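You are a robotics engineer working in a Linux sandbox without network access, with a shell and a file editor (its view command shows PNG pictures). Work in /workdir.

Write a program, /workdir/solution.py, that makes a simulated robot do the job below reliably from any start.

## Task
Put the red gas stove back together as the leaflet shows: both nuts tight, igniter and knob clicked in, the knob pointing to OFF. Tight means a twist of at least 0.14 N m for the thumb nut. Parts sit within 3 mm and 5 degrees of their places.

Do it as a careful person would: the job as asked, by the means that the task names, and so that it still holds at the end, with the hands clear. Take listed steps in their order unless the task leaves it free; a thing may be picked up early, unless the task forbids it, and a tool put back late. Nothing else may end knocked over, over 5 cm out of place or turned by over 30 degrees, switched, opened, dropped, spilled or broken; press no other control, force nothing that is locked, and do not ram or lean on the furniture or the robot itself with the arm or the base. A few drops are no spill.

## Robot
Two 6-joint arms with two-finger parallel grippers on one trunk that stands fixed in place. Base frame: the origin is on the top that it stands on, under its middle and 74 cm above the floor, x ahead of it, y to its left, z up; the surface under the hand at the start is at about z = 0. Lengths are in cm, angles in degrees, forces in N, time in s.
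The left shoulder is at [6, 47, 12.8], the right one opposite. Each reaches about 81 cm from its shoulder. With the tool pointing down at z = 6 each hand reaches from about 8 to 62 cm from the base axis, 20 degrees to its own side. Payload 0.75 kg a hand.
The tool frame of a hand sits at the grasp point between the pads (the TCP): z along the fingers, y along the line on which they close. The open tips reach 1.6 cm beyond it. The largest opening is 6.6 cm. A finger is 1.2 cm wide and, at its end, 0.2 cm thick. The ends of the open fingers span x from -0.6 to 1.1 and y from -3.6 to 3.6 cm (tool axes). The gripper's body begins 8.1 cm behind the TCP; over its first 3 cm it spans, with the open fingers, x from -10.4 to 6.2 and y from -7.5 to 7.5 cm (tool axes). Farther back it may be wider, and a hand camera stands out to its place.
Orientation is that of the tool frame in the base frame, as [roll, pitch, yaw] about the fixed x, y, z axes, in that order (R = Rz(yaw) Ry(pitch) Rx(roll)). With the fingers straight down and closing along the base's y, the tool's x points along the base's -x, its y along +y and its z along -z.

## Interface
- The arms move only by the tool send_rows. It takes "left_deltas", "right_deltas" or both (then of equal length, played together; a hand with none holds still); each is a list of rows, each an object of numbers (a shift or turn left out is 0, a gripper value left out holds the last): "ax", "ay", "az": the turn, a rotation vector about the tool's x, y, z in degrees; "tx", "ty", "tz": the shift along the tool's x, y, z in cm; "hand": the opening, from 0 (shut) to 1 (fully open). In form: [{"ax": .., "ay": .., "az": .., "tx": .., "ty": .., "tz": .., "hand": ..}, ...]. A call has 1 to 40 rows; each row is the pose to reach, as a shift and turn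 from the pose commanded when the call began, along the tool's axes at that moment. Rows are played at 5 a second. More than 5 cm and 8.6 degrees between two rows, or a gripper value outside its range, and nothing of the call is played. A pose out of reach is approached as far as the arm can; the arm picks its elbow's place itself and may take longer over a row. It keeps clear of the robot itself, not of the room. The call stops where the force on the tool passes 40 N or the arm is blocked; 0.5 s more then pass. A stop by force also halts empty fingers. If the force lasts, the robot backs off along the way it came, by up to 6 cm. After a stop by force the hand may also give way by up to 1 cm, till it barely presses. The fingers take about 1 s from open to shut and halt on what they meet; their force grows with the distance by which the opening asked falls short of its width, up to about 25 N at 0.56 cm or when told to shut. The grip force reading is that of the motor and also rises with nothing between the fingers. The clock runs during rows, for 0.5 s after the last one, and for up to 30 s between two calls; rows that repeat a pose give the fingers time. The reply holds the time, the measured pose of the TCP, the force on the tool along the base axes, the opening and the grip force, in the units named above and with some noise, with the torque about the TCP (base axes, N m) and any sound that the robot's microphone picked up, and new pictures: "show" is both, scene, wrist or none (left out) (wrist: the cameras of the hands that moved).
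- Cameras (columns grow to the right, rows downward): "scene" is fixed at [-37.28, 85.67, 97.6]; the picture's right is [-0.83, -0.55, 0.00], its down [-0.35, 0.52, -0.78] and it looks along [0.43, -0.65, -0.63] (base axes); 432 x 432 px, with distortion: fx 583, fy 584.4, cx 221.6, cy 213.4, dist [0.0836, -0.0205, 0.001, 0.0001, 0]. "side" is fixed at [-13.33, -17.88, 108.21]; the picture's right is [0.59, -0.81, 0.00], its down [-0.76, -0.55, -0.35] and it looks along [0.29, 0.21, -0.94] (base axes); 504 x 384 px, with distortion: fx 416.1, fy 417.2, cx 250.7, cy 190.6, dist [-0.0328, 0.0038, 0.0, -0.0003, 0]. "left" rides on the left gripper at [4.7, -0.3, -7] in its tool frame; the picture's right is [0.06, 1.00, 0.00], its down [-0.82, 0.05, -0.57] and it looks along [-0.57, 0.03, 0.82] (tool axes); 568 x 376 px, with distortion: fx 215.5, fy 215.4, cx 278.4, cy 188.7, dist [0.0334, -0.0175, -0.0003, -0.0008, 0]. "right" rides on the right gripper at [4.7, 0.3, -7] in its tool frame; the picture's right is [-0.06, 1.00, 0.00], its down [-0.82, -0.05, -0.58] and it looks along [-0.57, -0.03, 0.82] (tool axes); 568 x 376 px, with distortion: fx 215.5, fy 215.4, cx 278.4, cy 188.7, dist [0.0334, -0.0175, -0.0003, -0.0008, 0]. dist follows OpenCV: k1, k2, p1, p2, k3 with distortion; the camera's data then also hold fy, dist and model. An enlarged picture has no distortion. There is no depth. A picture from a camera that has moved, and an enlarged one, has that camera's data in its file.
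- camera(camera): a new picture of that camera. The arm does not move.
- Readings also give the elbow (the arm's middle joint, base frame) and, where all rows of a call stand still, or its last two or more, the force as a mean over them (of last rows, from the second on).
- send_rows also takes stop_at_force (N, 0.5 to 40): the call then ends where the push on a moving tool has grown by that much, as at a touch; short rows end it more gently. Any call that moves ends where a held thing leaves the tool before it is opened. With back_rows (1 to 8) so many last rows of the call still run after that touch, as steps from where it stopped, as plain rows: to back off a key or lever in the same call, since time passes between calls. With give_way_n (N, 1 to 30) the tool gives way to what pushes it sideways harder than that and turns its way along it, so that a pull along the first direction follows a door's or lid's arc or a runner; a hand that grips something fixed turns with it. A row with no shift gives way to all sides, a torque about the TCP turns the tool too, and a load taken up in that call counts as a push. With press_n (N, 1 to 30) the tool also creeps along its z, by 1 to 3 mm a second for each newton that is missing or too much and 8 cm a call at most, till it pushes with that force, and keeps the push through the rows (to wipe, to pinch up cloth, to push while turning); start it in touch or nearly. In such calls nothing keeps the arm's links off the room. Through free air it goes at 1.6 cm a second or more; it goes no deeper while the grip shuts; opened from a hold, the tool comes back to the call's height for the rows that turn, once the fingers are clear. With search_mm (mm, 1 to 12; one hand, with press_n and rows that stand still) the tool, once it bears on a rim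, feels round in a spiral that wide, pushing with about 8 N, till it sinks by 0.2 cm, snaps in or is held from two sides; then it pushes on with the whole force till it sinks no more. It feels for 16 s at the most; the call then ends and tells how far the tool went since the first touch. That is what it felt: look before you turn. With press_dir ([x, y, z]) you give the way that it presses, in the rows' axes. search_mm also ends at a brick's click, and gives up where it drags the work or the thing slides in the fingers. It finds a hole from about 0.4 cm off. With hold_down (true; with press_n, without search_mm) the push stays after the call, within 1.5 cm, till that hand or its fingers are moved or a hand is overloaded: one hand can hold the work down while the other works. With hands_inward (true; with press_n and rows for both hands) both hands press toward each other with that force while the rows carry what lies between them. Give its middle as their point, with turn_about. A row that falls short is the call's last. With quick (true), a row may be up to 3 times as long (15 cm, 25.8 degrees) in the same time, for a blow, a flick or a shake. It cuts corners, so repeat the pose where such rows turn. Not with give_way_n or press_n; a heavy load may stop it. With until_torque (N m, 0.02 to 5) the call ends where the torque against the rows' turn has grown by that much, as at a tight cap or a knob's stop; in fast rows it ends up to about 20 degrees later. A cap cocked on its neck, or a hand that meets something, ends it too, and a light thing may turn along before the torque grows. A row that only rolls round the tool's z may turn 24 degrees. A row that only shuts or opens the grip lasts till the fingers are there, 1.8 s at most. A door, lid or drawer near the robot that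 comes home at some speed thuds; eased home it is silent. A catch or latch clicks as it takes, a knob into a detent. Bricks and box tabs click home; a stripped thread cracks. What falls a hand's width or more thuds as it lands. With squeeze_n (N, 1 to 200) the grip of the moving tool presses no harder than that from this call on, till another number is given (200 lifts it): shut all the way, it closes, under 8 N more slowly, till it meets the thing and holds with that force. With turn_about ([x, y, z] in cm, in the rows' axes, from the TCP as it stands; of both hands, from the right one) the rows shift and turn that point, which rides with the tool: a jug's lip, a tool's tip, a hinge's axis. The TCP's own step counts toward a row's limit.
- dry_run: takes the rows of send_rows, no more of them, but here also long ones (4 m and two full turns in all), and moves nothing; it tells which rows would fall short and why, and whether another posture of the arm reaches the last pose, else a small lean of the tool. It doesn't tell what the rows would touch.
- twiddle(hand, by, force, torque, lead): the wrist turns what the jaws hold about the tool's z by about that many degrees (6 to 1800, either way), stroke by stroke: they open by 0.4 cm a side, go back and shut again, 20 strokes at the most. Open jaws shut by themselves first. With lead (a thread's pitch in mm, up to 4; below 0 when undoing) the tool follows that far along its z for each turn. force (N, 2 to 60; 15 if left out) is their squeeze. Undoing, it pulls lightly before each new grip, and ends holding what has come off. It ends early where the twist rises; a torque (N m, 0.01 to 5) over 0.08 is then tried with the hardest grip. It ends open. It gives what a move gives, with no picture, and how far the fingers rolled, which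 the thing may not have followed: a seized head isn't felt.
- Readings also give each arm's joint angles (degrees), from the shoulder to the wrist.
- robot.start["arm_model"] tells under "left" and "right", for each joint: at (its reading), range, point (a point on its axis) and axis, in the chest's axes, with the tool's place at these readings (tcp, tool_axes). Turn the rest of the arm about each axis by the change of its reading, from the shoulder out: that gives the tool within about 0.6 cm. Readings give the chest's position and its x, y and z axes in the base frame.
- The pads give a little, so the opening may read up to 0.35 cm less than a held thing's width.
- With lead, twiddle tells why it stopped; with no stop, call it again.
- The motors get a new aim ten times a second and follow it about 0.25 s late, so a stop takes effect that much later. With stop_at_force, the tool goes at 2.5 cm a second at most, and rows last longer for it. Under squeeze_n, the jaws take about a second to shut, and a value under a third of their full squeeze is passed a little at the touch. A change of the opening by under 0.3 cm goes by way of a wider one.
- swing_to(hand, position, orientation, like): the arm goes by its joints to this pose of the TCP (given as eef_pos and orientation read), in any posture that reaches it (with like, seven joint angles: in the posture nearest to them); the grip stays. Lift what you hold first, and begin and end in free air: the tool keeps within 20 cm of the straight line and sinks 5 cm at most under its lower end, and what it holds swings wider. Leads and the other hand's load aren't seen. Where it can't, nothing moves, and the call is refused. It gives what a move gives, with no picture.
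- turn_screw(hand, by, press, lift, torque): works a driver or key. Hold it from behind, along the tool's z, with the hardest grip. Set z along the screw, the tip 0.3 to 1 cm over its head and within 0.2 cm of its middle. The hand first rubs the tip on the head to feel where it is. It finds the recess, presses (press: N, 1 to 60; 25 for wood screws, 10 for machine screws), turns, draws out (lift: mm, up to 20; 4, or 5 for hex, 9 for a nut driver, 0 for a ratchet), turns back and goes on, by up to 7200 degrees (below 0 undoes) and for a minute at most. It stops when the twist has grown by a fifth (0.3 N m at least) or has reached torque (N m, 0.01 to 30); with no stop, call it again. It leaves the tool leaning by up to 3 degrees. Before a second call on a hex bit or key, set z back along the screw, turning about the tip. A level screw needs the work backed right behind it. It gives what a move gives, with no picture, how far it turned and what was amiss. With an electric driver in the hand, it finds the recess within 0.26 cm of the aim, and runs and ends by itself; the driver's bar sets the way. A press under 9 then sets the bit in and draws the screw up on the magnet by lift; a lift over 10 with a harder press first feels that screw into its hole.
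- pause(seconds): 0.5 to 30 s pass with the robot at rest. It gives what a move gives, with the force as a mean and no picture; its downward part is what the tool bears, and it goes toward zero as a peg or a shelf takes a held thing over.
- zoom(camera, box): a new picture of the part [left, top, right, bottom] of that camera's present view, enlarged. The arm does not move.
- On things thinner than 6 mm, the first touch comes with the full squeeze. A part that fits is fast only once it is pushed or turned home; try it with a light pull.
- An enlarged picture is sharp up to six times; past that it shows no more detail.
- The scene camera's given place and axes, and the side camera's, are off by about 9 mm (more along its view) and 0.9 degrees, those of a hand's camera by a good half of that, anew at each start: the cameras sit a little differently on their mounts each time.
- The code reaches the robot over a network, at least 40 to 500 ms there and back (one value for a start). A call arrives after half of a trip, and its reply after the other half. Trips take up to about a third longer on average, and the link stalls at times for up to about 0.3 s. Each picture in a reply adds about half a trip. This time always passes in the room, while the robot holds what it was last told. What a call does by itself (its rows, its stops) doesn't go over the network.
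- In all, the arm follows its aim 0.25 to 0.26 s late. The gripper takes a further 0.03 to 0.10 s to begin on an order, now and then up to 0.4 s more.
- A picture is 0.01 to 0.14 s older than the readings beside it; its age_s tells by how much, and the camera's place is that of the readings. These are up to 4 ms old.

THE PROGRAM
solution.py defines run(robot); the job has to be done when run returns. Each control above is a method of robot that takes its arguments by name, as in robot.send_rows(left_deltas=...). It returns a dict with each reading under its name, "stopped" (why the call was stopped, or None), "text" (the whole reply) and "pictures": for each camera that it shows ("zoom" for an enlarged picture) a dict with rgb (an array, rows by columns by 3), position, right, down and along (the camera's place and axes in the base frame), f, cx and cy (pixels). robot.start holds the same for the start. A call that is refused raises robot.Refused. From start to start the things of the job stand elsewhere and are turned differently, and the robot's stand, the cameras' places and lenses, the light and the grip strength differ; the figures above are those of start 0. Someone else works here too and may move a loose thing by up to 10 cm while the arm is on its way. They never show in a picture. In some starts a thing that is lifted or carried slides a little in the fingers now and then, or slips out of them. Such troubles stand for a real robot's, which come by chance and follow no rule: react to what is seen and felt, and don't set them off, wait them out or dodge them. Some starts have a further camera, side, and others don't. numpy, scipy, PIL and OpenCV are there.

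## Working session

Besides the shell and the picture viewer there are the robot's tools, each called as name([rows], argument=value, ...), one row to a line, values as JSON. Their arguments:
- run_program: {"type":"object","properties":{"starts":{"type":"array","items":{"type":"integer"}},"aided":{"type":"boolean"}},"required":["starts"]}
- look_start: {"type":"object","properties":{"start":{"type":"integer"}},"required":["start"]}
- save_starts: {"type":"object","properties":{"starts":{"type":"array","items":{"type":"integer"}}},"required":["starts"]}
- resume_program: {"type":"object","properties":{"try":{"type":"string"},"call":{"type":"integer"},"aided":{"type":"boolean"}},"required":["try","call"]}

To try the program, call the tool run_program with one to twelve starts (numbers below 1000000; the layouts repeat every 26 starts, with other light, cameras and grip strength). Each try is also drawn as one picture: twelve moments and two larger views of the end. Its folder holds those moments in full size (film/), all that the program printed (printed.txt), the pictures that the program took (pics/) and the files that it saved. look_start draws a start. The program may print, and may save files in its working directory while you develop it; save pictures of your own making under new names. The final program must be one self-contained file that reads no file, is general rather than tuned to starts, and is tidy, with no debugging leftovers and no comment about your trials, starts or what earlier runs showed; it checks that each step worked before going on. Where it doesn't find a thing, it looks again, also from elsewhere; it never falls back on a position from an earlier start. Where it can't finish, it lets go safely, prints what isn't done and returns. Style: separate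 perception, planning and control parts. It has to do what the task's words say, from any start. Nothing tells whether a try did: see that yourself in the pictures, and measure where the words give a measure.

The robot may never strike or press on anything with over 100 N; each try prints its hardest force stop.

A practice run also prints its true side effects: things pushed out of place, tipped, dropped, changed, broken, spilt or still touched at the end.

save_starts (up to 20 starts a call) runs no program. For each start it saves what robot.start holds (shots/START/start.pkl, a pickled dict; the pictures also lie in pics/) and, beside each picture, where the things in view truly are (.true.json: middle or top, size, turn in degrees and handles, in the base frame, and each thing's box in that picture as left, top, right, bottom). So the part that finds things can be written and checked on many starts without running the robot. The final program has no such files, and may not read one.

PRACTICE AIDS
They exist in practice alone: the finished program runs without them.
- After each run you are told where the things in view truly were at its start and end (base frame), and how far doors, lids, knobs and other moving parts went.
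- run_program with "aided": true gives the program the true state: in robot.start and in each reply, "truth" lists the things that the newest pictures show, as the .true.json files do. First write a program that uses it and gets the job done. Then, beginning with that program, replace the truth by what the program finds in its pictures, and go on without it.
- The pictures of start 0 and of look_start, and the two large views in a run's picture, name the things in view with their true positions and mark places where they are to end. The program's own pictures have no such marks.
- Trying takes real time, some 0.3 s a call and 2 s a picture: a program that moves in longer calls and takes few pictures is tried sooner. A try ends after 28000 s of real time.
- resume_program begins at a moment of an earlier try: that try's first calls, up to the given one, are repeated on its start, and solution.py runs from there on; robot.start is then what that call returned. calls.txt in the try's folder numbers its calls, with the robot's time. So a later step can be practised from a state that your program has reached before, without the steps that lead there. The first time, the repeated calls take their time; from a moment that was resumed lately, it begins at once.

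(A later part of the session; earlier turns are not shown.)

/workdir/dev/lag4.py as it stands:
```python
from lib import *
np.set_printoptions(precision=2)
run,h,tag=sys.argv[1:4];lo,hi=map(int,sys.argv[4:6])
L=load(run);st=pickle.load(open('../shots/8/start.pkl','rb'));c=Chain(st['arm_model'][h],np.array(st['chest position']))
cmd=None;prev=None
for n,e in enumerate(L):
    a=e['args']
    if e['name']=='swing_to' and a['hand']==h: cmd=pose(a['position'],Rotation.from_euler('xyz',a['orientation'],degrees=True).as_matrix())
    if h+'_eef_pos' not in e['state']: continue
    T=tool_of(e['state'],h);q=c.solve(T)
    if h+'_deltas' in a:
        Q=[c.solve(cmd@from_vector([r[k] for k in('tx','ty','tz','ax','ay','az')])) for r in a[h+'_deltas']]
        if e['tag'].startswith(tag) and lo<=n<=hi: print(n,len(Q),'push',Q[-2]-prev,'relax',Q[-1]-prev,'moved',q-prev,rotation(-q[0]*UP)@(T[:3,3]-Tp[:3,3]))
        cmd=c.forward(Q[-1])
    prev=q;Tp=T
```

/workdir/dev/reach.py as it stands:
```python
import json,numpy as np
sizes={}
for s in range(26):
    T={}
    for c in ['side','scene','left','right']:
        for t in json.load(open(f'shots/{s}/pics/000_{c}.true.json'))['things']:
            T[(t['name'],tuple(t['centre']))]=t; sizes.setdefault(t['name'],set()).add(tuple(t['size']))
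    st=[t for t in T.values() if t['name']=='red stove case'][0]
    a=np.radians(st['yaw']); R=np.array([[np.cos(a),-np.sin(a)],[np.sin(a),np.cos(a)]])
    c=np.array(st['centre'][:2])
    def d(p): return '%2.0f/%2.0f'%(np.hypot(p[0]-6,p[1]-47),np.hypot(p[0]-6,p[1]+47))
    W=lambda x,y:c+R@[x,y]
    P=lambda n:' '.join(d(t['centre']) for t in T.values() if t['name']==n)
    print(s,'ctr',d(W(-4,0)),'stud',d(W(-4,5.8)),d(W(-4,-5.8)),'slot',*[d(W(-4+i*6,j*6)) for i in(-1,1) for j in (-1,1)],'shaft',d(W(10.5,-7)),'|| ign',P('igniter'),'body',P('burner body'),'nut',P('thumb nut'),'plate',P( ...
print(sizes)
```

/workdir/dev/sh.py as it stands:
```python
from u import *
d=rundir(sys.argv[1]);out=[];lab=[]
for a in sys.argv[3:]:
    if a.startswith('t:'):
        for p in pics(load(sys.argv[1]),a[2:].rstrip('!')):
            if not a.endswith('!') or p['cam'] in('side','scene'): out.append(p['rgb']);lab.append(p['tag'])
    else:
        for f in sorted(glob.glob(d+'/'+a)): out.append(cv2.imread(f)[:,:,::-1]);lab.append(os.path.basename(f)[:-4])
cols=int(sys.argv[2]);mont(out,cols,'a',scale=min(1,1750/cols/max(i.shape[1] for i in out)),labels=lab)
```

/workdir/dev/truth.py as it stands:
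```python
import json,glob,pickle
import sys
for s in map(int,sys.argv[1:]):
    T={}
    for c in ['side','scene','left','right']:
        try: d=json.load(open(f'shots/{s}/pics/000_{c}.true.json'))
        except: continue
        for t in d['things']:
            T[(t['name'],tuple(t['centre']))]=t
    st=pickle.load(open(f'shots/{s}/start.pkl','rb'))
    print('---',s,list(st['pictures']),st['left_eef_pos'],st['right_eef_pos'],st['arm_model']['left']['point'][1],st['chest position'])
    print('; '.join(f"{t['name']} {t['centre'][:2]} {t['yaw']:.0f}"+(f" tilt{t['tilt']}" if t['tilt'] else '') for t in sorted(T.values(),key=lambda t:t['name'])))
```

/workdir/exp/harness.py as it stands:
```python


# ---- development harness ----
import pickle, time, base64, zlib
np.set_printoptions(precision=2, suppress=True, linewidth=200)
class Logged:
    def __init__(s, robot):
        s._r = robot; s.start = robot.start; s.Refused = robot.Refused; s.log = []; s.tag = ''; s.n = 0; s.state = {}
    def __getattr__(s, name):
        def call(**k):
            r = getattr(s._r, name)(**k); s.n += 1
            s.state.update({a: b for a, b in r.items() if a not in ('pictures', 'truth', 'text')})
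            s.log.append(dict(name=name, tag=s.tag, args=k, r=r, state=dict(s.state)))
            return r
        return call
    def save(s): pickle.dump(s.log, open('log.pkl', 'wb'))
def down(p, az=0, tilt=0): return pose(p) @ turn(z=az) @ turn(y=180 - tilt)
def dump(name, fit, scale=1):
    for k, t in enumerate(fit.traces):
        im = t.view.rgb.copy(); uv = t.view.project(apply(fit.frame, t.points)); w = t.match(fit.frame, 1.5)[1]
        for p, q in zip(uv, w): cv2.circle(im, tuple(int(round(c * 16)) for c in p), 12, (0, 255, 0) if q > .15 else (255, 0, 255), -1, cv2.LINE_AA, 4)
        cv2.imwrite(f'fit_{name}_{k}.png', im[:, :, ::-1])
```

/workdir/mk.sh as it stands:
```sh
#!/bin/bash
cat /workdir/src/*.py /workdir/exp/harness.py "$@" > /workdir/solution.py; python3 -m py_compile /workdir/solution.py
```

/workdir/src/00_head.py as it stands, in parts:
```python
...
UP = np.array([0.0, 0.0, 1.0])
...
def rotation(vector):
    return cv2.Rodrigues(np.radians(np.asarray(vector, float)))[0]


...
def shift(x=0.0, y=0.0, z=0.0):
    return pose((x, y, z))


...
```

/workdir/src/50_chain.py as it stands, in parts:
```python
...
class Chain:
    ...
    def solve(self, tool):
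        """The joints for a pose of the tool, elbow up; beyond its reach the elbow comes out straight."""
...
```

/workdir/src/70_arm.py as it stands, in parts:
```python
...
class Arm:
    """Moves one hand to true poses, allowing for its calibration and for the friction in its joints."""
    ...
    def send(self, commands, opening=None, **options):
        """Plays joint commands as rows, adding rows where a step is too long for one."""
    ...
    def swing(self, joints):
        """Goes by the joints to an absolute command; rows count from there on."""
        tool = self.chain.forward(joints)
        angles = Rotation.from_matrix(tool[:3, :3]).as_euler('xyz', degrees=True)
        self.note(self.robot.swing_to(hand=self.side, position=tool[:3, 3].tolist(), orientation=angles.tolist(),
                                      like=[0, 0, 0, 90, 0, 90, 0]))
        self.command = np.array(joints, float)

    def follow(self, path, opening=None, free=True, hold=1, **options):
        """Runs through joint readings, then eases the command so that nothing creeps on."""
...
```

View /workdir/start0/pics/000_scene.png

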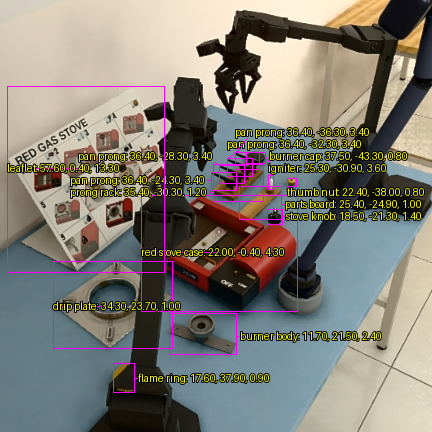

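```bash
cd /workdir && python3 dev/truth.py 0 8 11; python3 dev/reach.py; cat shots/8/pics/*scene*.true.json | head -c 3000
```

```text
--- 0 ['scene', 'right', 'left', 'side'] [29.04, 1.07, 24.42] [33.08, -25.63, 28.63] [6.0, 47.0, 0.0] [-0.01, 0.0, 12.81]
burner body [11.7, 21.5] 101; burner cap [37.5, -43.3] 95; drip plate [34.3, 23.7] 83; flame ring [17.6, 37.9] -160; igniter [25.3, -30.9] -91; leaflet [57.6, 0.4] -90; pan prong [36.4, -24.3] -180; pan prong [36.4, -28.3] -180; pan prong [36.4, -32.3] -180; pan prong [36.4, -36.3] -180; parts board [25.4, -24.9] -91; prong rack [35.4, -30.3] -90; red stove case [22.0, -0.4] 176; stove knob [18.5, -21.3] 19; thumb nut [22.4, -38.0] 147; thumb nut [5.2, -19.1] -2
--- 8 ['scene', 'right', 'left', 'side'] [39.69, 46.96, 30.5] [37.17, -38.72, 31.01] [6.0, 47.0, 0.0] [-0.01, -0.0, 12.78]
burner body [15.5, 29.5] 28; burner cap [10.6, -10.0] 152; drip plate [38.9, 30.2] -6; flame ring [14.8, 3.3] -76; igniter [30.8, -32.4] -106; pan prong [44.1, -19.5] 177; pan prong [43.9, -23.5] 177; pan prong [43.8, -27.5] 177; pan prong [43.6, -31.5] 177; parts board [32.5, -26.7] -106; prong rack [42.9, -25.5] -93; red stove case [33.0, 0.2] -90; stove knob [13.9, -20.9] -149; thumb nut [48.1, -6.2] 138; thumb nut [19.9, -43.4] -5
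--- 11 ['scene', 'right', 'left', 'side'] [39.62, 47.04, 24.24] [30.99, -38.56, 24.77] [6.0, 47.0, 0.0] [-0.02, 0.0, 12.81]
burner body [16.4, 14.4] -137; burner cap [33.6, -25.5] -67; drip plate [42.6, 27.4] -2; flame ring [12.1, 31.1] 80; igniter [20.9, -35.7] -98; leaflet [60.4, -10.7] -94; pan prong [43.6, -30.8] -172; pan prong [44.1, -34.7] -172; pan prong [44.6, -38.7] -172; pan prong [45.2, -42.7] -172; parts board [21.8, -29.8] -98; prong rack [43.4, -36.9] -82; red stove case [27.2, -7.2] 3; stove knob [30.8, -41.3] 178; thumb nut [26.5, -28.1] -93 tilt90; thumb nut [36.1, -50.8] 110
0 ctr 52/50 stud 57/45 47/56 slot 50/58 60/47 44/55 55/43 shaft 40/55 || ign 80/25 body 26/69 nut 87/19 66/28 plate 37/76 ring 15/86 cap 96/32 knob 69/29 rack 83/34
1 ctr 66/39 stud 64/37 68/42 slot 74/38 69/31 63/48 58/42 shaft 57/55 || ign 99/26 body 38/56 nut 81/50 96/47 plate 39/76 ring 22/73 cap 95/17 knob 104/16 rack 92/37
2 ctr 54/58 stud 56/62 52/54 slot 46/59 51/66 58/49 62/58 shaft 66/43 || ign 85/24 body 20/75 nut 69/26 65/32 plate 36/90 ring 14/94 cap 53/42 knob 81/15 rack 90/39
3 ctr 57/53 stud 53/51 61/56 slot 65/51 58/46 56/61 48/57 shaft 52/69 || ign 89/26 body 32/62 nut 70/33 73/40 plate 33/87 ring 17/77 cap 68/28 knob 84/16 rack 89/37
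4 ctr 46/67 stud 50/70 43/64 slot 38/69 46/75 48/59 54/65 shaft 55/51 || ign 75/31 body 19/84 nut 81/30 49/49 plate 38/94 ring 20/104 cap 63/35 knob 75/22 rack 79/44
5 ctr 34/66 stud 38/68 32/65 slot 26/71 33/74 37/59 43/62 shaft 45/51 || ign 73/27 body 32/67 nut 60/47 56/40 plate 33/97 ring 14/80 cap 75/20 knob 83/19 rack 76/43
6 ctr 63/51 stud 61/47 65/56 slot 71/53 67/43 60/60 55/52 shaft 53/67 || ign 90/19 body 30/74 nut 68/28 67/32 plate 43/88 ring 38/58 cap 48/48 knob 99/23 rack 86/39
7 ctr 59/47 stud 57/44 61/50 slot 67/46 63/39 56/55 51/49 shaft 50/63 || ign 85/23 body 38/56 nut 62/32 85/17 plate 32/78 ring 30/98 cap 63/32 knob 98/33 rack 85/40
8 ctr 51/58 stud 54/61 48/55 slot 42/61 49/66 53/50 59/56 shaft 61/42 || ign 83/29 body 20/77 nut 68/59 91/14 plate 37/84 ring 45/51 cap 57/37 knob 68/27 rack 81/43
9 ctr 44/56 stud 38/61 50/52 slot 50/48 38/58 51/56 39/65 shaft 54/61 || ign 76/28 body 28/67 nut 89/34 62/34 plate 35/96 ring 15/91 cap 70/25 knob 93/24 rack 75/42
10 ctr 43/59 stud 49/54 38/64 slot 41/67 51/56 35/63 47/51 shaft 32/62 || ign 76/22 body 19/109 nut 56/40 86/17 plate 23/84 ring 20/74 cap 59/35 knob 78/34 rack 66/42
11 ctr 57/43 stud 51/48 63/38 slot 62/35 50/47 65/41 53/51 shaft 69/46 || ign 84/19 body 34/62 nut 78/28 102/30 plate 42/83 ring 17/78 cap 78/35 knob 92/25 rack 92/39
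12 ctr 60/55 stud 64/58 57/52 slot 52/57 60/63 62/47 69/54 shaft 69/39 || ign 95/24 body 35/63 nut 70/25 82/28 plate 41/82 ring 20/89 cap 53/42 knob 69/32 rack 89/42
13 ctr 46/62 stud 49/65 43/60 slot 38/65 45/70 48/54 54/60 shaft 56/46 || ign 92/28 body 27/67 nut 63/35 70/26 plate 38/89 ring 19/88 cap 70/24 knob 78/25 rack 82/42
14 ctr 56/46 stud 51/51 62/41 slot 60/38 49/49 64/44 53/54 shaft 68/49 || ign 92/25 body 34/61 nut 76/44 73/35 plate 36/76 ring 17/77 cap 72/24 knob 104/21 rack 92/37
15 ctr 59/52 stud 55/50 62/55 slot 67/50 60/44 58/60 50/56 shaft 54/68 || ign 87/28 body 33/61 nut 76/18 55/42 plate 41/89 ring 15/83 cap 73/28 knob 66/28 rack 84/39
16 ctr 43/68 stud 47/71 39/66 slot 34/71 43/77 45/60 51/67 shaft 52/52 || ign 72/27 body 17/84 nut 70/58 84/63 plate 37/93 ring 38/110 cap 52/42 knob 43/52 rack 79/44
17 ctr 54/60 stud 58/62 49/58 slot 45/64 55/68 54/53 62/57 shaft 60/44 || ign 85/29 body 28/68 nut 66/28 44/54 plate 33/85 ring 15/87 cap 59/35 knob 58/38 rack 84/40
18 ctr 50/55 stud 53/58 48/53 slot 42/59 49/63 53/47 59/53 shaft 61/39 || ign 87/23 body 17/81 nut 88/48 96/21 plate 38/79 ring 29/70 cap 62/32 knob 93/15 rack 89/38
19 ctr 44/55 stud 39/60 50/49 slot 49/47 37/59 52/51 42/62 shaft 57/54 || ign 82/23 body 21/73 nut 58/41 73/36 plate 36/86 ring 15/87 cap 64/31 knob 68/45 rack 88/39
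20 ctr 59/53 stud 62/56 55/50 slot 50/56 58/61 60/45 67/51 shaft 67/37 || ign 97/26 body 41/54 nut 84/15 103/53 plate 38/82 ring 34/61 cap 77/24 knob 107/35 rack 90/37
21 ctr 47/61 stud 50/64 44/58 slot 39/64 46/69 50/53 55/59 shaft 57/45 || ign 78/26 body 32/64 nut 78/49 95/42 plate 30/89 ring 14/82 cap 91/27 knob 75/19 rack 75/40
22 ctr 59/55 stud 61/59 56/51 slot 51/56 56/63 62/46 67/55 shaft 70/40 || ign 95/27 body 34/63 nut 79/21 89/18 plate 35/81 ring 18/82 cap 51/44 knob 63/35 rack 94/41
23 ctr 44/70 stud 48/73 40/68 slot 35/73 45/78 44/62 52/67 shaft 51/54 || ign 71/34 body 25/104 nut 90/43 79/25 plate 43/99 ring 26/84 cap 49/47 knob 59/37 rack 72/49
24 ctr 48/65 stud 51/68 45/62 slot 39/67 47/73 50/56 56/63 shaft 57/49 || ign 80/33 body 17/77 nut 71/23 48/51 plate 32/95 ring 17/104 cap 76/28 knob 59/39 rack 81/49
25 ctr 54/60 stud 51/56 57/64 slot 62/60 57/52 52/68 46/61 shaft 46/76 || ign 77/32 body 46/49 nut 69/33 74/25 plate 30/91 ring 20/108 cap 62/33 knob 79/17 rack 81/45
{'red stove case': {(29.6, 22.6, 8.5)}, 'burner body': {(5.6, 14.4, 4.8)}, 'drip plate': {(18.5, 18.5, 2.0)}, 'flame ring': {(5.8, 5.8, 1.7)}, 'burner cap': {(5.6, 5.6, 1.6)}, 'pan prong': {(8.0, 0.3, 4.3)}, 'igniter': {(1.2, 1.2, 5.5)}, 'stove knob': {(3.6, 3.6, 2.8)}, 'thumb nut': {(2.2, 2.1, 1.6)}, 'prong rack': {(16.0, 7.0, 2.4)}, 'parts board': {(17.0, 4.4, 1.9)}, 'leaflet': {(42.0, 19.3, 26.5)}}
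{"time_s": 0.0, "things": [{"name": "red stove case", "centre": [33.0, 0.2, 4.3], "size": [29.6, 22.6, 8.5], "yaw": -90.0, "tilt": 0, "foot_top_z": [0.0, 8.5], "box": [124, 157, 262, 282]}, {"name": "burner body", "centre": [15.5, 29.5, 2.4], "size": [5.6, 14.4, 4.8], "yaw": 28.0, "tilt": 0, "foot_top_z": [0.0, 4.8], "box": [159, 315, 187, 382]}, {"name": "drip plate", "centre": [38.9, 30.2, 1.0], "size": [18.5, 18.5, 2.0], "yaw": -6.0, "tilt": 0, "foot_top_z": [0.0, 2.0], "box": [44, 245, 153, 343]}, {"name": "flame ring", "centre": [14.8, 3.3, 0.9], "size": [5.8, 5.8, 1.7], "yaw": -76.0, "tilt": 0, "foot_top_z": [0.0, 1.7], "box": [232, 254, 255, 276]}, {"name": "burner cap", "centre": [10.6, -10.0, 0.8], "size": [5.6, 5.6, 1.6], "yaw": 152.0, "tilt": 0, "foot_top_z": [0.0, 1.6], "box": [274, 229, 296, 248]}, {"name": "pan prong", "centre": [44.1, -19.5, 3.4], "size": [8.0, 0.3, 4.3], "yaw": 177.0, "tilt": 0, "foot_top_z": [1.2, 5.5], "box": [197, 142, 219, 162]}, {"name": "pan prong", "centre": [43.9, -23.5, 3.4], "size": [8.0, 0.3, 4.3], "yaw": 177.0, "tilt": 0, "foot_top_z": [1.2, 5.5], "box": [206, 134, 227, 154]}, {"name": "pan prong", "centre": [43.8, -27.5, 3.4], "size": [8.0, 0.3, 4.3], "yaw": 177.0, "tilt": 0, "foot_top_z": [1.2, 5.5], "box": [215, 128, 236, 146]}, {"name": "pan prong", "centre": [43.6, -31.5, 3.4], "size": [8.0, 0.3, 4.3], "yaw": 177.0, "tilt": 0, "foot_top_z": [1.2, 5.5], "box": [223, 120, 244, 139]}, {"name": "igniter", "centre": [30.8, -32.4, 3.6], "size": [1.2, 1.2, 5.5], "yaw": -106.0, "tilt": 0, "foot_top_z": [0.8, 6.3], "box": [267, 142, 272, 154]}, {"name": "stove knob", "centre": [13.9, -20.9, 1.4], "size": [3.6, 3.6, 2.8], "yaw": -149.0, "tilt": 0, "foot_top_z": [0.0, 2.8], "box": [289, 197, 302, 213]}, {"name": "thumb nut", "centre":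 [48.1, -6.2, 0.8], "size": [2.2, 2.1, 1.6], "yaw": 138.0, "tilt": 0, "foot_top_z": [0.0, 1.6], "box": [165, 175, 173, 183]}, {"name": "thumb nut", "centre": [19.9, -43.4, 0.8], "size": [2.2, 2.1, 1.6], "yaw": -5.0, "tilt": 0, "foot_top_z": [0.0, 1.6], "box": [314, 145, 322, 153]}, {"name": "parts board", "centre": [32.5, -26.7, 1.0], "size": [17.0, 4.4, 1.9], "yaw": -106.0, "tilt": 0, "foot_top_z": [0.0, 1.9], "box": [226, 149, 279, 182]}, {"name": "prong rack", "centre": [42.9, -25.5, 1.2], "size": [16.0, 7.0, 2.4], "yaw": -93.0, "tilt": 0, "foot_top_z": [0.0, 2.4], "box": [198, 130, 248, 170]}]}
```

```bash
cd /workdir/dev && python3 sh.py 010_start8 3 't:show_nut' 'fit_017*' 'fit_018*' 'fit_023*' ; ls ../runs/010_start8 | head -50
```

```text
calls.txt
film
film.png
fit_001_ign_0.png
fit_002_ign_pre_0.png
fit_003_ign_held_0.png
fit_004_ign_held_0.png
fit_005_stove_0.png
fit_006_ign_held_0.png
fit_007_stove_0.png
fit_008_ign_held_0.png
fit_009_body_0.png
fit_010_body_pre_0.png
fit_011_body_held_0.png
fit_012_stove_0.png
fit_013_body_held_0.png
fit_014_stove_0.png
fit_015_body_held_0.png
fit_016_nut_0.png
fit_017_nut_pre_0.png
fit_018_nut_held_0.png
fit_019_nut_held_0.png
fit_020_stove_0.png
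fit_021_nut_held_0.png
fit_022_stove_0.png
fit_023_nut_held_0.png
log.pkl
pics
printed.txt
solution.py
state.pkl
```

View /workdir/view/a.png

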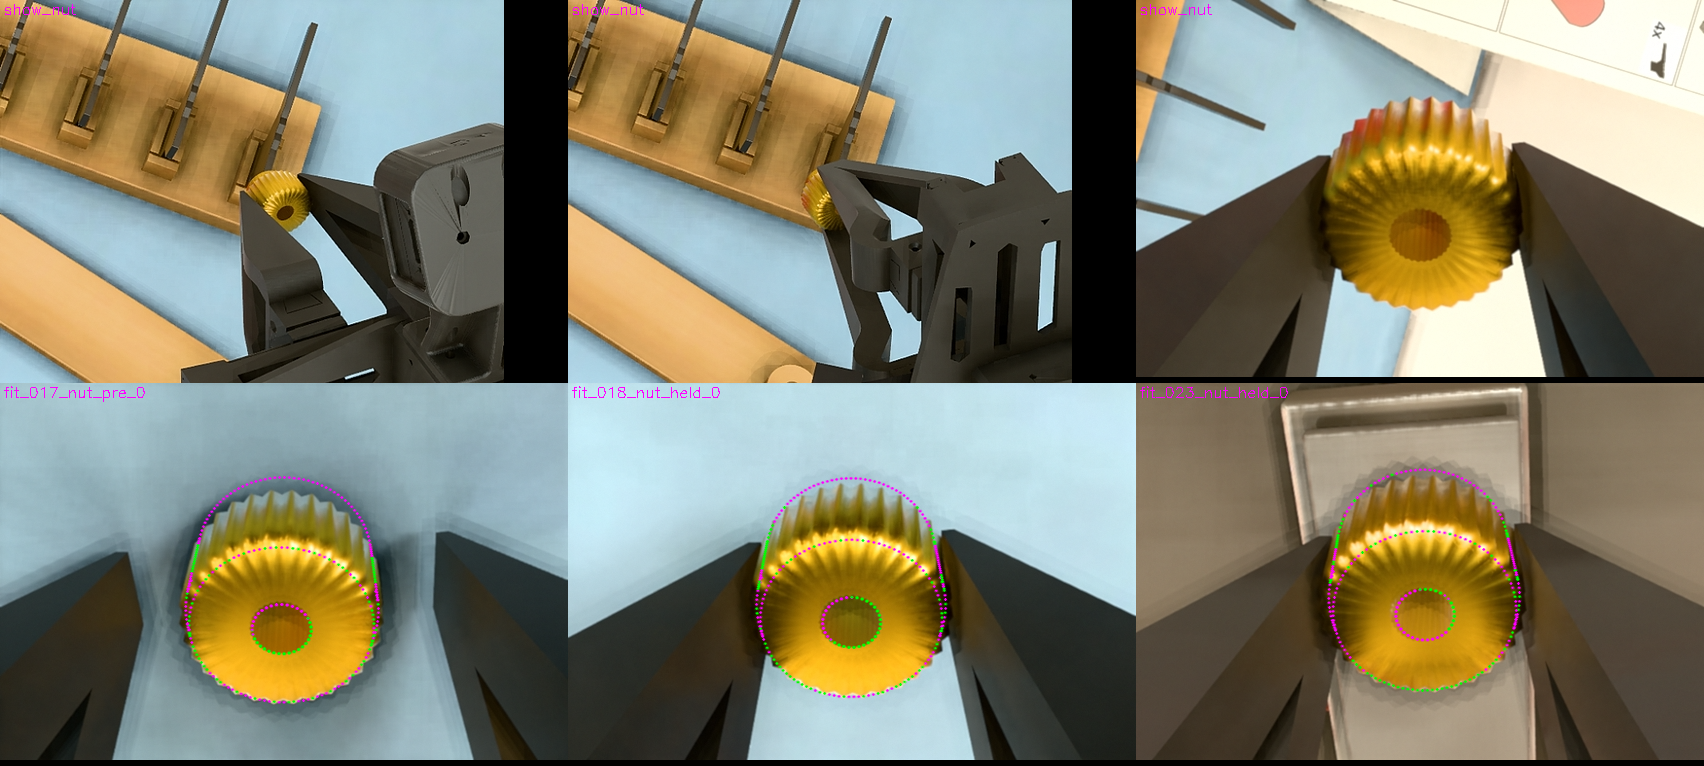

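```bash
cd /workdir/dev && python3 lag4.py 010_start8 right put_ 20 45; python3 lag4.py 010_start8 right put_nut 88 108;  python3 lag4.py 010_start8 left put_ 50 75; cat ../exp/e3.py | head -40
```

```text
20 28 push [ 25.09  91.1  -99.5   -0.1   67.61 -88.46] relax [ 25.09  89.34 -99.87  -0.11  67.85 -88.48] moved [ 25.02  91.33 -99.23  -0.2   67.8  -88.37] [ 28.6   12.6  -14.38]
22 6 push [ 0.23 -3.8   3.78  0.39 -4.46 -0.16] relax [ 0.07 -2.12  3.45  0.29 -4.24 -0.1 ] moved [ 0.14 -0.78  3.8   0.26 -4.23 -0.1 ] [ 0.14  0.23 -1.23]
23 4 push [-0.01  0.39 -0.4  -0.19  0.26  0.02] relax [-0.01 -1.24 -0.4  -0.09  0.06  0.02] moved [-0.02  0.71  0.11 -0.07  0.09  0.09] [-0.14 -0.04 -0.74]
24 4 push [-0.01 -3.63 -0.4   0.02 -0.23  0.02] relax [-0.01 -2.06 -0.4   0.01 -0.11  0.02] moved [-0.01 -0.98  0.26  0.06 -0.48 -0.02] [0.16 0.01 0.82]
25 4 push [-0.01  0.35 -0.4  -0.08  0.35  0.02] relax [-0.01 -1.11 -0.4  -0.01  0.14  0.02] moved [-0.03  0.87 -0.39 -0.06  0.62 -0.02] [-0.15 -0.05 -0.64]
26 4 push [-0.01 -3.24 -0.4   0.22 -0.35  0.02] relax [-0.01 -1.85 -0.4   0.11 -0.21  0.02] moved [-0.11 -0.38 -0.11  0.08 -0.01 -0.12] [ 0.08 -0.08  0.43]
27 4 push [-0.01 -0.01 -0.4   0.4   0.03  0.02] relax [-0.01 -1.37 -0.4   0.3  -0.11  0.02] moved [-0.03  0.45 -0.01  0.41 -0.05 -0.06] [-0.02  0.12 -0.43]
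28 4 push [-0.01 -3.18 -0.4  -0.15  0.13  0.02] relax [-0.01 -1.85 -0.4  -0.07 -0.04  0.02] moved [-0.01 -0.05 -0.46 -0.11  0.21  0.01] [ 0.11 -0.04  0.29]
31 4 push [-0.01 -1.67 -0.4   0.03  0.27  0.02] relax [-0.01 -1.67 -0.4   0.01  0.12  0.02] moved [-0.01  0.04  0.11  0.01  0.05 -0.01] [-0.06 -0.01 -0.1 ]
32 4 push [-0.01 -1.67 -0.4   0.11  0.17  0.02] relax [-0.01 -1.67 -0.4   0.04 -0.02  0.02] moved [-0.01 -0.06  0.01  0.2   0.14 -0.02] [-0.05  0.06  0.05]
33 4 push [-0.01 -1.67 -0.4  -0.23 -0.3   0.02] relax [-0.01 -1.67 -0.4  -0.15 -0.16  0.02] moved [-0.01 -0.05  0.06 -0.   -0.11 -0.01] [ 0.02 -0.01  0.02]
34 4 push [-0.01 -1.67 -0.4  -0.25  0.03  0.02] relax [-0.01 -1.67 -0.4  -0.15 -0.1   0.02] moved [ 0.01  0.07 -0.15 -0.3  -0.01  0.03] [ 0.05 -0.1   0.01]
35 4 push [-0.01 -1.67 -0.4   0.24  0.23  0.02] relax [-0.01 -1.67 -0.4   0.17  0.05  0.02] moved [ 0.02 -0.   -0.11  0.11  0.31  0.02] [-0.07  0.05  0.06]
36 6 push [-0.01  0.41 -0.4   0.02 -0.57  0.02] relax [-0.01 -0.95 -0.4   0.02 -0.41  0.02] moved [ 0.01  0.69 -0.65 -0.1   0.07  0.02] [ 0.16 -0.02 -0.33]
37 6 push [-0.01  0.3  -0.4   0.02 -0.54  0.02] relax [-0.01 -1.07 -0.4   0.02 -0.38  0.02] moved [-0.02  0.15 -0.02  0.1  -0.03 -0.03] [ 0.    0.01 -0.13]
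38 6 push [-0.01  0.3  -0.4   0.02 -0.54  0.02] relax [-0.01 -1.07 -0.4   0.02 -0.39  0.02] moved [-0.03  0.03  0.02  0.1  -0.05 -0.04] [ 0.01  0.   -0.04]
39 6 push [-0.01  0.28  0.31 -0.04 -0.2   0.02] relax [-0.01 -0.32 -0.06  0.02 -0.15  0.02] moved [-0.02  0.53  0.21  0.02 -0.05 -0.02] [-0.12 -0.01 -0.63]
40 6 push [-0.01  0.87  0.67 -0.1  -0.3   0.02] relax [-0.01 -0.32 -0.06  0.02 -0.15  0.02] moved [ 0.    0.44 -0.21  0.01  0.07  0.  ] [ 0.01  0.   -0.32]
41 6 push [-0.01  1.46  1.03 -0.17 -0.4   0.02] relax [-0.01 -0.32 -0.06  0.02 -0.15  0.02] moved [-0.    0.12 -0.2   0.    0.18 -0.1 ] [ 0.    0.   -0.01]
42 6 push [-0.01  2.06  1.39 -0.23 -0.5   0.02] relax [-0.01 -0.32 -0.06  0.02 -0.15  0.02] moved [ 0.05 -0.14  0.69 -0.1  -0.56  0.04] [-0.06  0.01 -0.23]
44 2 push [-0.06 -0.18 -0.76  0.11  0.41 -0.02] relax [-0.06 -0.18 -0.76  0.11  0.41 -0.02] moved [ 0.    0.01  0.02  0.1  -0.03 -0.01] [ 0.    0.04 -0.02]
45 10 push [-0.01 -0.6  -7.85  0.02  7.4   0.09] relax [-0.01 -1.98 -7.51  0.02  7.25  0.08] moved [ 0.   -0.39 -6.93  0.09  7.11 -0.06] [0.06 0.03 4.  ]
88 20 push [  30.2    93.24 -100.78    5.21   65.83  -22.02] relax [  30.12   91.48 -101.18    5.23   66.09  -21.91] moved [  30.34   93.22 -100.52    5.22   65.87  -21.85] [ 30.76  17.15 -15.56]
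90 6 push [-0.89 -3.69  4.26  1.05 -3.79 -0.98] relax [-0.72 -1.97  3.91  0.92 -3.59 -0.85] moved [-0.72 -0.92  4.77  0.93 -3.83 -0.9 ] [-0.33 -0.4  -1.56]
91 4 push [-0.05  0.45 -0.52  0.28 -0.21  0.05] relax [-0.05 -1.17 -0.52  0.15 -0.07  0.05] moved [-0.    0.88 -0.62  0.13  0.47 -0.13] [-0.02  0.05 -0.53]
92 4 push [-0.05 -3.36 -0.52  0.17  0.07  0.05] relax [-0.05 -1.83 -0.52  0.03 -0.07  0.05] moved [ 0.   -0.1  -0.36  0.11  0.18  0.05] [0.09 0.04 0.29]
93 4 push [-0.05 -1.6  -0.52 -0.24  0.32  0.05] relax [-0.05 -1.6  -0.52 -0.11  0.08  0.05] moved [-0.03  0.03 -0.57 -0.2   0.24  0.04] [ 0.14 -0.1   0.26]
94 4 push [-0.05  0.27 -0.52  0.31  0.56  0.05] relax [-0.05 -1.29 -0.52  0.2   0.33  0.05] moved [ 0.    0.96 -0.45  0.2   0.56 -0.05] [-0.13  0.07 -0.7 ]
95 4 push [-0.05 -3.57 -0.52  0.03  0.36  0.05] relax [-0.05 -2.11 -0.52  0.    0.15  0.05] moved [-0.01 -0.91  0.24 -0.04  0.   -0.03] [ 0.01 -0.03  0.76]
96 4 push [-0.05  0.12 -0.52  0.19  0.24  0.05] relax [-0.05 -1.25 -0.52  0.08 -0.01  0.05] moved [-0.    0.61 -0.33  0.08  0.29  0.07] [-0.04  0.02 -0.42]
99 4 push [ 1.36 -5.28  3.76 -3.54 -3.84  1.53] relax [ 1.19 -3.97  3.48 -3.43 -3.62  1.4 ] moved [ 1.11 -2.02  3.6  -3.45 -3.6   1.4 ] [ 0.02 -0.11 -0.02]
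100 4 push [-0.03 -1.7  -0.45  0.45  0.54  0.04] relax [-0.03 -1.7  -0.45  0.35  0.34  0.04] moved [-0.01 -0.15  0.2   0.47  0.13 -0.05] [-0.11  0.15  0.05]
101 4 push [-0.03 -1.7  -0.45 -0.19  0.34  0.04] relax [-0.03 -1.7  -0.45 -0.11  0.09  0.04] moved [-0.01 -0.02  0.01  0.    0.   -0.01] [-0.01 -0.01  0.01]
102 4 push [-0.03 -1.7  -0.45 -0.19  0.37  0.04] relax [-0.03 -1.7  -0.45 -0.09  0.1   0.04] moved [-0.    0.02  0.53 -0.05 -0.15  0.07] [-0.17 -0.02 -0.3 ]
103 4 push [-0.03 -3.39 -0.45 -0.   -0.5   0.04] relax [-0.03 -2.03 -0.45 -0.03 -0.18  0.04] moved [-0.01 -0.25 -0.18 -0.06 -0.24  0.02] [ 0.19 -0.03  0.34]
104 4 push [-0.03 -1.71 -0.45  0.14  0.55  0.04] relax [-0.03 -1.71 -0.45  0.04  0.23  0.04] moved [-0.01 -0.09  0.18  0.02  0.13 -0.02] [-0.11 -0.   -0.01]
105 6 push [-0.03  0.39 -0.45 -0.02 -0.58  0.04] relax [-0.03 -1.   -0.45 -0.02 -0.25  0.04] moved [-0.01  0.68  0.05 -0.16 -0.58 -0.05] [ 0.1  -0.07 -0.69]
106 3 push [-0.03 -0.18 -0.45 -0.02 -0.35  0.04] relax [-0.03 -1.56 -0.45 -0.03 -0.03  0.04] moved [-0.   -0.1   0.15  0.   -0.05 -0.01] [-0.03 -0.    0.02]
53 19 push [  4.86  53.33 -74.21  -0.2   20.56 -57.07] relax [  4.86  51.83 -74.65  -0.2   20.84 -57.05] moved [  4.94  53.   -73.09  -0.31  20.45 -56.9 ] [29.84  1.58  2.58]
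55 6 push [ 0.49  1.07  1.62 -0.01 -3.35  0.44] relax [ 0.33 -0.47  1.29 -0.02 -3.14  0.24] moved [ 0.31  1.55  1.51  0.16 -3.17  0.36] [ 0.34  0.33 -2.14]
56 4 push [ 0.16 -3.57  0.19 -0.29 -0.04 -0.31] relax [ 0.02 -2.13 -0.18 -0.18  0.03 -0.13] moved [ 0.12 -0.83  0.74 -0.27 -0.47 -0.12] [-0.12  0.02  0.35]
57 4 push [-0.01 -2.99 -0.51 -0.17 -0.24 -0.03] relax [-0.01 -1.57 -0.51 -0.08 -0.03 -0.03] moved [ 0.03  0.   -0.12 -0.03 -0.1   0.03] [0.09 0.01 0.06]
58 4 push [-0.01 -1.42 -0.51 -0.2   0.36 -0.03] relax [-0.01 -1.42 -0.51 -0.1   0.16 -0.03] moved [-0.01  0.01 -0.04  0.    0.03 -0.01] [ 0.01 -0.01  0.01]
59 4 push [-0.01 -1.42 -0.51 -0.22  0.41 -0.03] relax [-0.01 -1.42 -0.51 -0.1   0.2  -0.03] moved [ 0.01 -0.09  0.12 -0.05  0.25  0.02] [-0.14 -0.01  0.02]
60 4 push [-0.01 -1.42 -0.51 -0.2  -0.39 -0.03] relax [-0.01 -1.42 -0.51 -0.08 -0.19 -0.03] moved [ 0.    0.01 -0.05 -0.21 -0.43  0.05] [ 0.17 -0.07  0.02]
61 4 push [-0.01 -1.42 -0.51  0.23  0.49 -0.03] relax [-0.01 -1.42 -0.51  0.14  0.33 -0.03] moved [-0.01 -0.01  0.01  0.03  0.22 -0.02] [-0.08  0.01  0.  ]
64 4 push [-0.01 -1.42 -0.51  0.37 -0.06 -0.03] relax [-0.01 -1.42 -0.51  0.26  0.05 -0.03] moved [ 0.01  0.01 -0.13  0.45  0.05  0.02] [0.04 0.17 0.05]
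65 4 push [-0.01 -1.42 -0.51 -0.33  0.32 -0.03] relax [-0.01 -1.42 -0.51 -0.25  0.15 -0.03] moved [-0.01 -0.03 -0.03 -0.22  0.44 -0.07] [-0.14 -0.09  0.04]
66 4 push [-0.01 -1.42 -0.51  0.02 -0.42 -0.03] relax [-0.01 -1.42 -0.51 -0.01 -0.31 -0.03] moved [-0.03  0.03 -0.02  0.05 -0.64 -0.03] [ 0.23 -0.01 -0.01]
67 4 push [-0.01 -1.42 -0.51  0.07  0.45 -0.03] relax [-0.01 -1.42 -0.51  0.01  0.41 -0.03] moved [ 0.05 -0.02  0.03 -0.05  0.27  0.05] [-0.11  0.02  0.  ]
68 6 push [-0.01  0.84 -0.51 -0.03 -0.26 -0.03] relax [-0.01 -0.63 -0.51 -0.03 -0.2  -0.03] moved [-0.05  1.08 -0.21  0.04  0.07 -0.04] [-0.01 -0.03 -0.84]
69 6 push [-0.01  0.7  -0.51 -0.03 -0.24 -0.03] relax [-0.01 -0.77 -0.51 -0.03 -0.18 -0.03] moved [-0.03  0.51 -0.2   0.    0.04 -0.02] [ 0.03 -0.02 -0.35]
70 3 push [-0.01  0.3  -0.51 -0.03 -0.09 -0.03] relax [-0.01 -1.17 -0.51 -0.03 -0.03 -0.03] moved [-0.01 -0.01 -0.    0.06  0.1  -0.03] [-0.03  0.01  0.01]
72 2 push [ 0.   -1.16 -0.5  -0.08 -0.12 -0.  ] relax [ 0.   -1.16 -0.5  -0.08 -0.12 -0.  ] moved [ 0.19  0.04 -0.08  0.18  0.3   0.34] [-0.07  0.22  0.01]
73 10 push [-0.01 -4.44 -5.87 -0.03  6.79 -0.02] relax [-0.01 -2.99 -5.58 -0.03  6.73 -0.03] moved [-0.01 -1.94 -4.96  0.05  6.76 -0.07] [-0.07 -0.    4.26]
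74 20 push [ 69.98 -50.67  45.26  -0.11   3.15  54.48] relax [ 69.98 -50.67  45.26  -0.11   3.15  54.48] moved [ 69.86 -49.33  44.97  -0.14   3.55  54.28] [ 9.33 46.63 10.  ]
def run(robot):
    x=X(robot);rng=np.random.default_rng(0)
    for h in('left','right'): x.cmd[h]=pose(np.diag([-1.,1,-1]),x.cmd[h][:3,3])
    def zat(c,P,z,tag):
        p=x.cam(c,tag+'_full')
        u=proj(p,P);H,W=p['rgb'].shape[:2];w,hh=W/z,H/z
        l=np.clip(u[0]-w/2,0,W-w);t=np.clip(u[1]-hh/2,0,H-hh)
        x.zoom(c,[l,t,l+w,t+hh],tag)
    def swing(h,T):
        x.cmd[h]=T
        r=x.call('swing_to','swing',hand=h,position=list(T[:3,3]),orientation=list(Ro.from_matrix(T[:3,:3]).as_euler('xyz',degrees=True)));x.rep(h,'swing');return r
    try:
        h='left'
        r=swing(h,down((33,5,16),-55));print(r['text'])
        r=swing(h,down((33,5,16.2),-55))
        r=swing(h,x.meas(h))
        q0=ik(x.m[h],x.cmd[h],x.r[h+'_joint angles'])
        d=np.zeros(7);amp=np.array([.8,2.4,0,2,1,1.2,1]);v=np.ones(7)
        for i in range(50):
            d+=v*rng.uniform(.1,.5,7)*amp
            v=np.where(d>amp,-1,np.where(d<-amp,1,v))
            T=fk(x.m[h],q0+d);x.rows(h,[T]*(2 if i<35 else 4),tag='id');x.log[-1]['qc']=q0+d
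            if i<24:x.cam(h,'id%d'%i)
        x.go(h,down((25,20,22),-60));x.go(h,down((35,45,25),0))
        h='right'
        x.go(h,down((30,-20,22),50))
        for n,P,azs in [('shaft',(26,-11,7),(60,0)),('prong',(43.9,-25.5,3),(0,90)),('ign',(30.8,-32.4,3.5),(30,90)),('knob',(13.9,-20.9,1.4),(70,160)),('cap',(10.6,-10,.8),(80,160)),('nut',(19.9,-43.4,.8),(20,))]:
            for j,(back,z) in enumerate([(-2,11),(13,11)][:len(azs)]):
                az=azs[j];d=rot([0,0,az])[:,0]
                x.go(h,down(np.array(P)*[1,1,0]-back*d+[0,0,z+(3 if n=='shaft' else 0)],az));x.rep(h,n)
                zat(h,P,(2.5 if n=='prong' else 4),'w_%s%d'%(n,j))
    finally: x.save()
```

```bash
cd /workdir && cat > exp/e7.py <<'EOF'
def run(robot):
    R=Logged(robot)
    try:
        a=Arm(R,'right');sh=a.chain.shoulder*[1,1,0]
        a.swing(a.solve(down(sh+[25,0,25],0)))
        for name,r in(('far',56),('mid',40)):
            u=rotation(-20*UP)[:,0];T=down(sh+r*u+[0,0,12],-20);q=a.solve(T)
            a.swing(q);a.follow([q],hold=2)
            R.tag='hold'+name
            for k in range(6): a.send([a.command]*3)
            qa=a.solve(shift(z=2.5)@T)
            R.tag='rep'+name
            for k in range(8):
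                a.send([qa-[0,2,.4,0,0,0]]*3+list(np.linspace(qa,q,4))+[q]*2)
            R.tag='j2'+name
            for k in range(8):
                d=np.array([0,1,0,0,0,0.]);m=np.array([0,0,.4,0,0,0])
                a.send([q-m-4.5*d]*3+[q-m-s*d for s in(2,1.3,.6,0,0,0)])
            R.tag='j5'+name;base=q-[0,1.5,.4,0,0,0]
            for k in range(8):
                d=np.array([0,0,0,1,1,0.])
                a.send([base-1.2*d]*2+[base-s*d for s in(.8,.4,0,0)])
    finally: R.save()
EOF
./mk.sh exp/proto.py exp/e7.py
```

```text
(no output)
```

run_program(starts=[8])

```text
start 8: the program ran to its end; ended at 134 s after 65 calls; force stops 0; side effects: none; picture: runs/011_start8/film.png
truly, at the start (base frame, cm): red stove case middle [33.0, 0.2, 4.3], turned -90.0 degrees; burner body middle [15.5, 29.5, 2.4], turned 28.0 degrees; drip plate middle [38.9, 30.2, 1.0], turned -6.0 degrees; flame ring middle [14.8, 3.3, 0.9], turned -76.0 degrees; burner cap middle [10.6, -10.0, 0.8], turned 152.0 degrees; pan prong middle [44.1, -19.5, 3.4], turned 177.0 degrees; pan prong middle [43.9, -23.5, 3.4], turned 177.0 degrees; pan prong middle [43.8, -27.5, 3.4], turned 177.0 degrees; pan prong middle [43.6, -31.5, 3.4], turned 177.0 degrees; igniter middle [30.8, -32.4, 3.6], turned -106.0 degrees; stove knob middle [13.9, -20.9, 1.4], turned -149.0 degrees; thumb nut middle [48.1, -6.2, 0.8], turned 138.0 degrees; thumb nut middle [19.9, -43.4, 0.8], turned -5.0 degrees; parts board middle [32.5, -26.7, 1.0], turned -106.0 degrees; prong rack middle [42.9, -25.5, 1.2], turned -93.0 degrees
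truly, at the end (base frame, cm): red stove case middle [33.0, 0.2, 4.3], turned -90.0 degrees; burner body middle [15.5, 29.5, 2.4], turned 28.0 degrees; drip plate middle [38.9, 30.2, 1.0], turned -6.0 degrees; flame ring middle [14.8, 3.3, 0.9], turned -76.0 degrees; burner cap middle [10.6, -10.0, 0.8], turned 152.0 degrees; pan prong middle [44.1, -19.5, 3.4], turned 177.0 degrees; pan prong middle [43.9, -23.5, 3.4], turned 177.0 degrees; pan prong middle [43.8, -27.5, 3.4], turned 177.0 degrees; pan prong middle [43.6, -31.5, 3.4], turned 177.0 degrees; igniter middle [30.8, -32.4, 3.6], turned -106.0 degrees; stove knob middle [13.9, -20.9, 1.4], turned -149.0 degrees; thumb nut middle [48.1, -6.2, 0.8], turned 138.0 degrees; thumb nut middle [19.9, -43.4, 0.8], turned -5.0 degrees; prong rack middle [42.9, -25.5, 1.2], turned -93.0 degrees; parts board middle [32.5, -26.7, 1.0], turned -106.0 degrees
```

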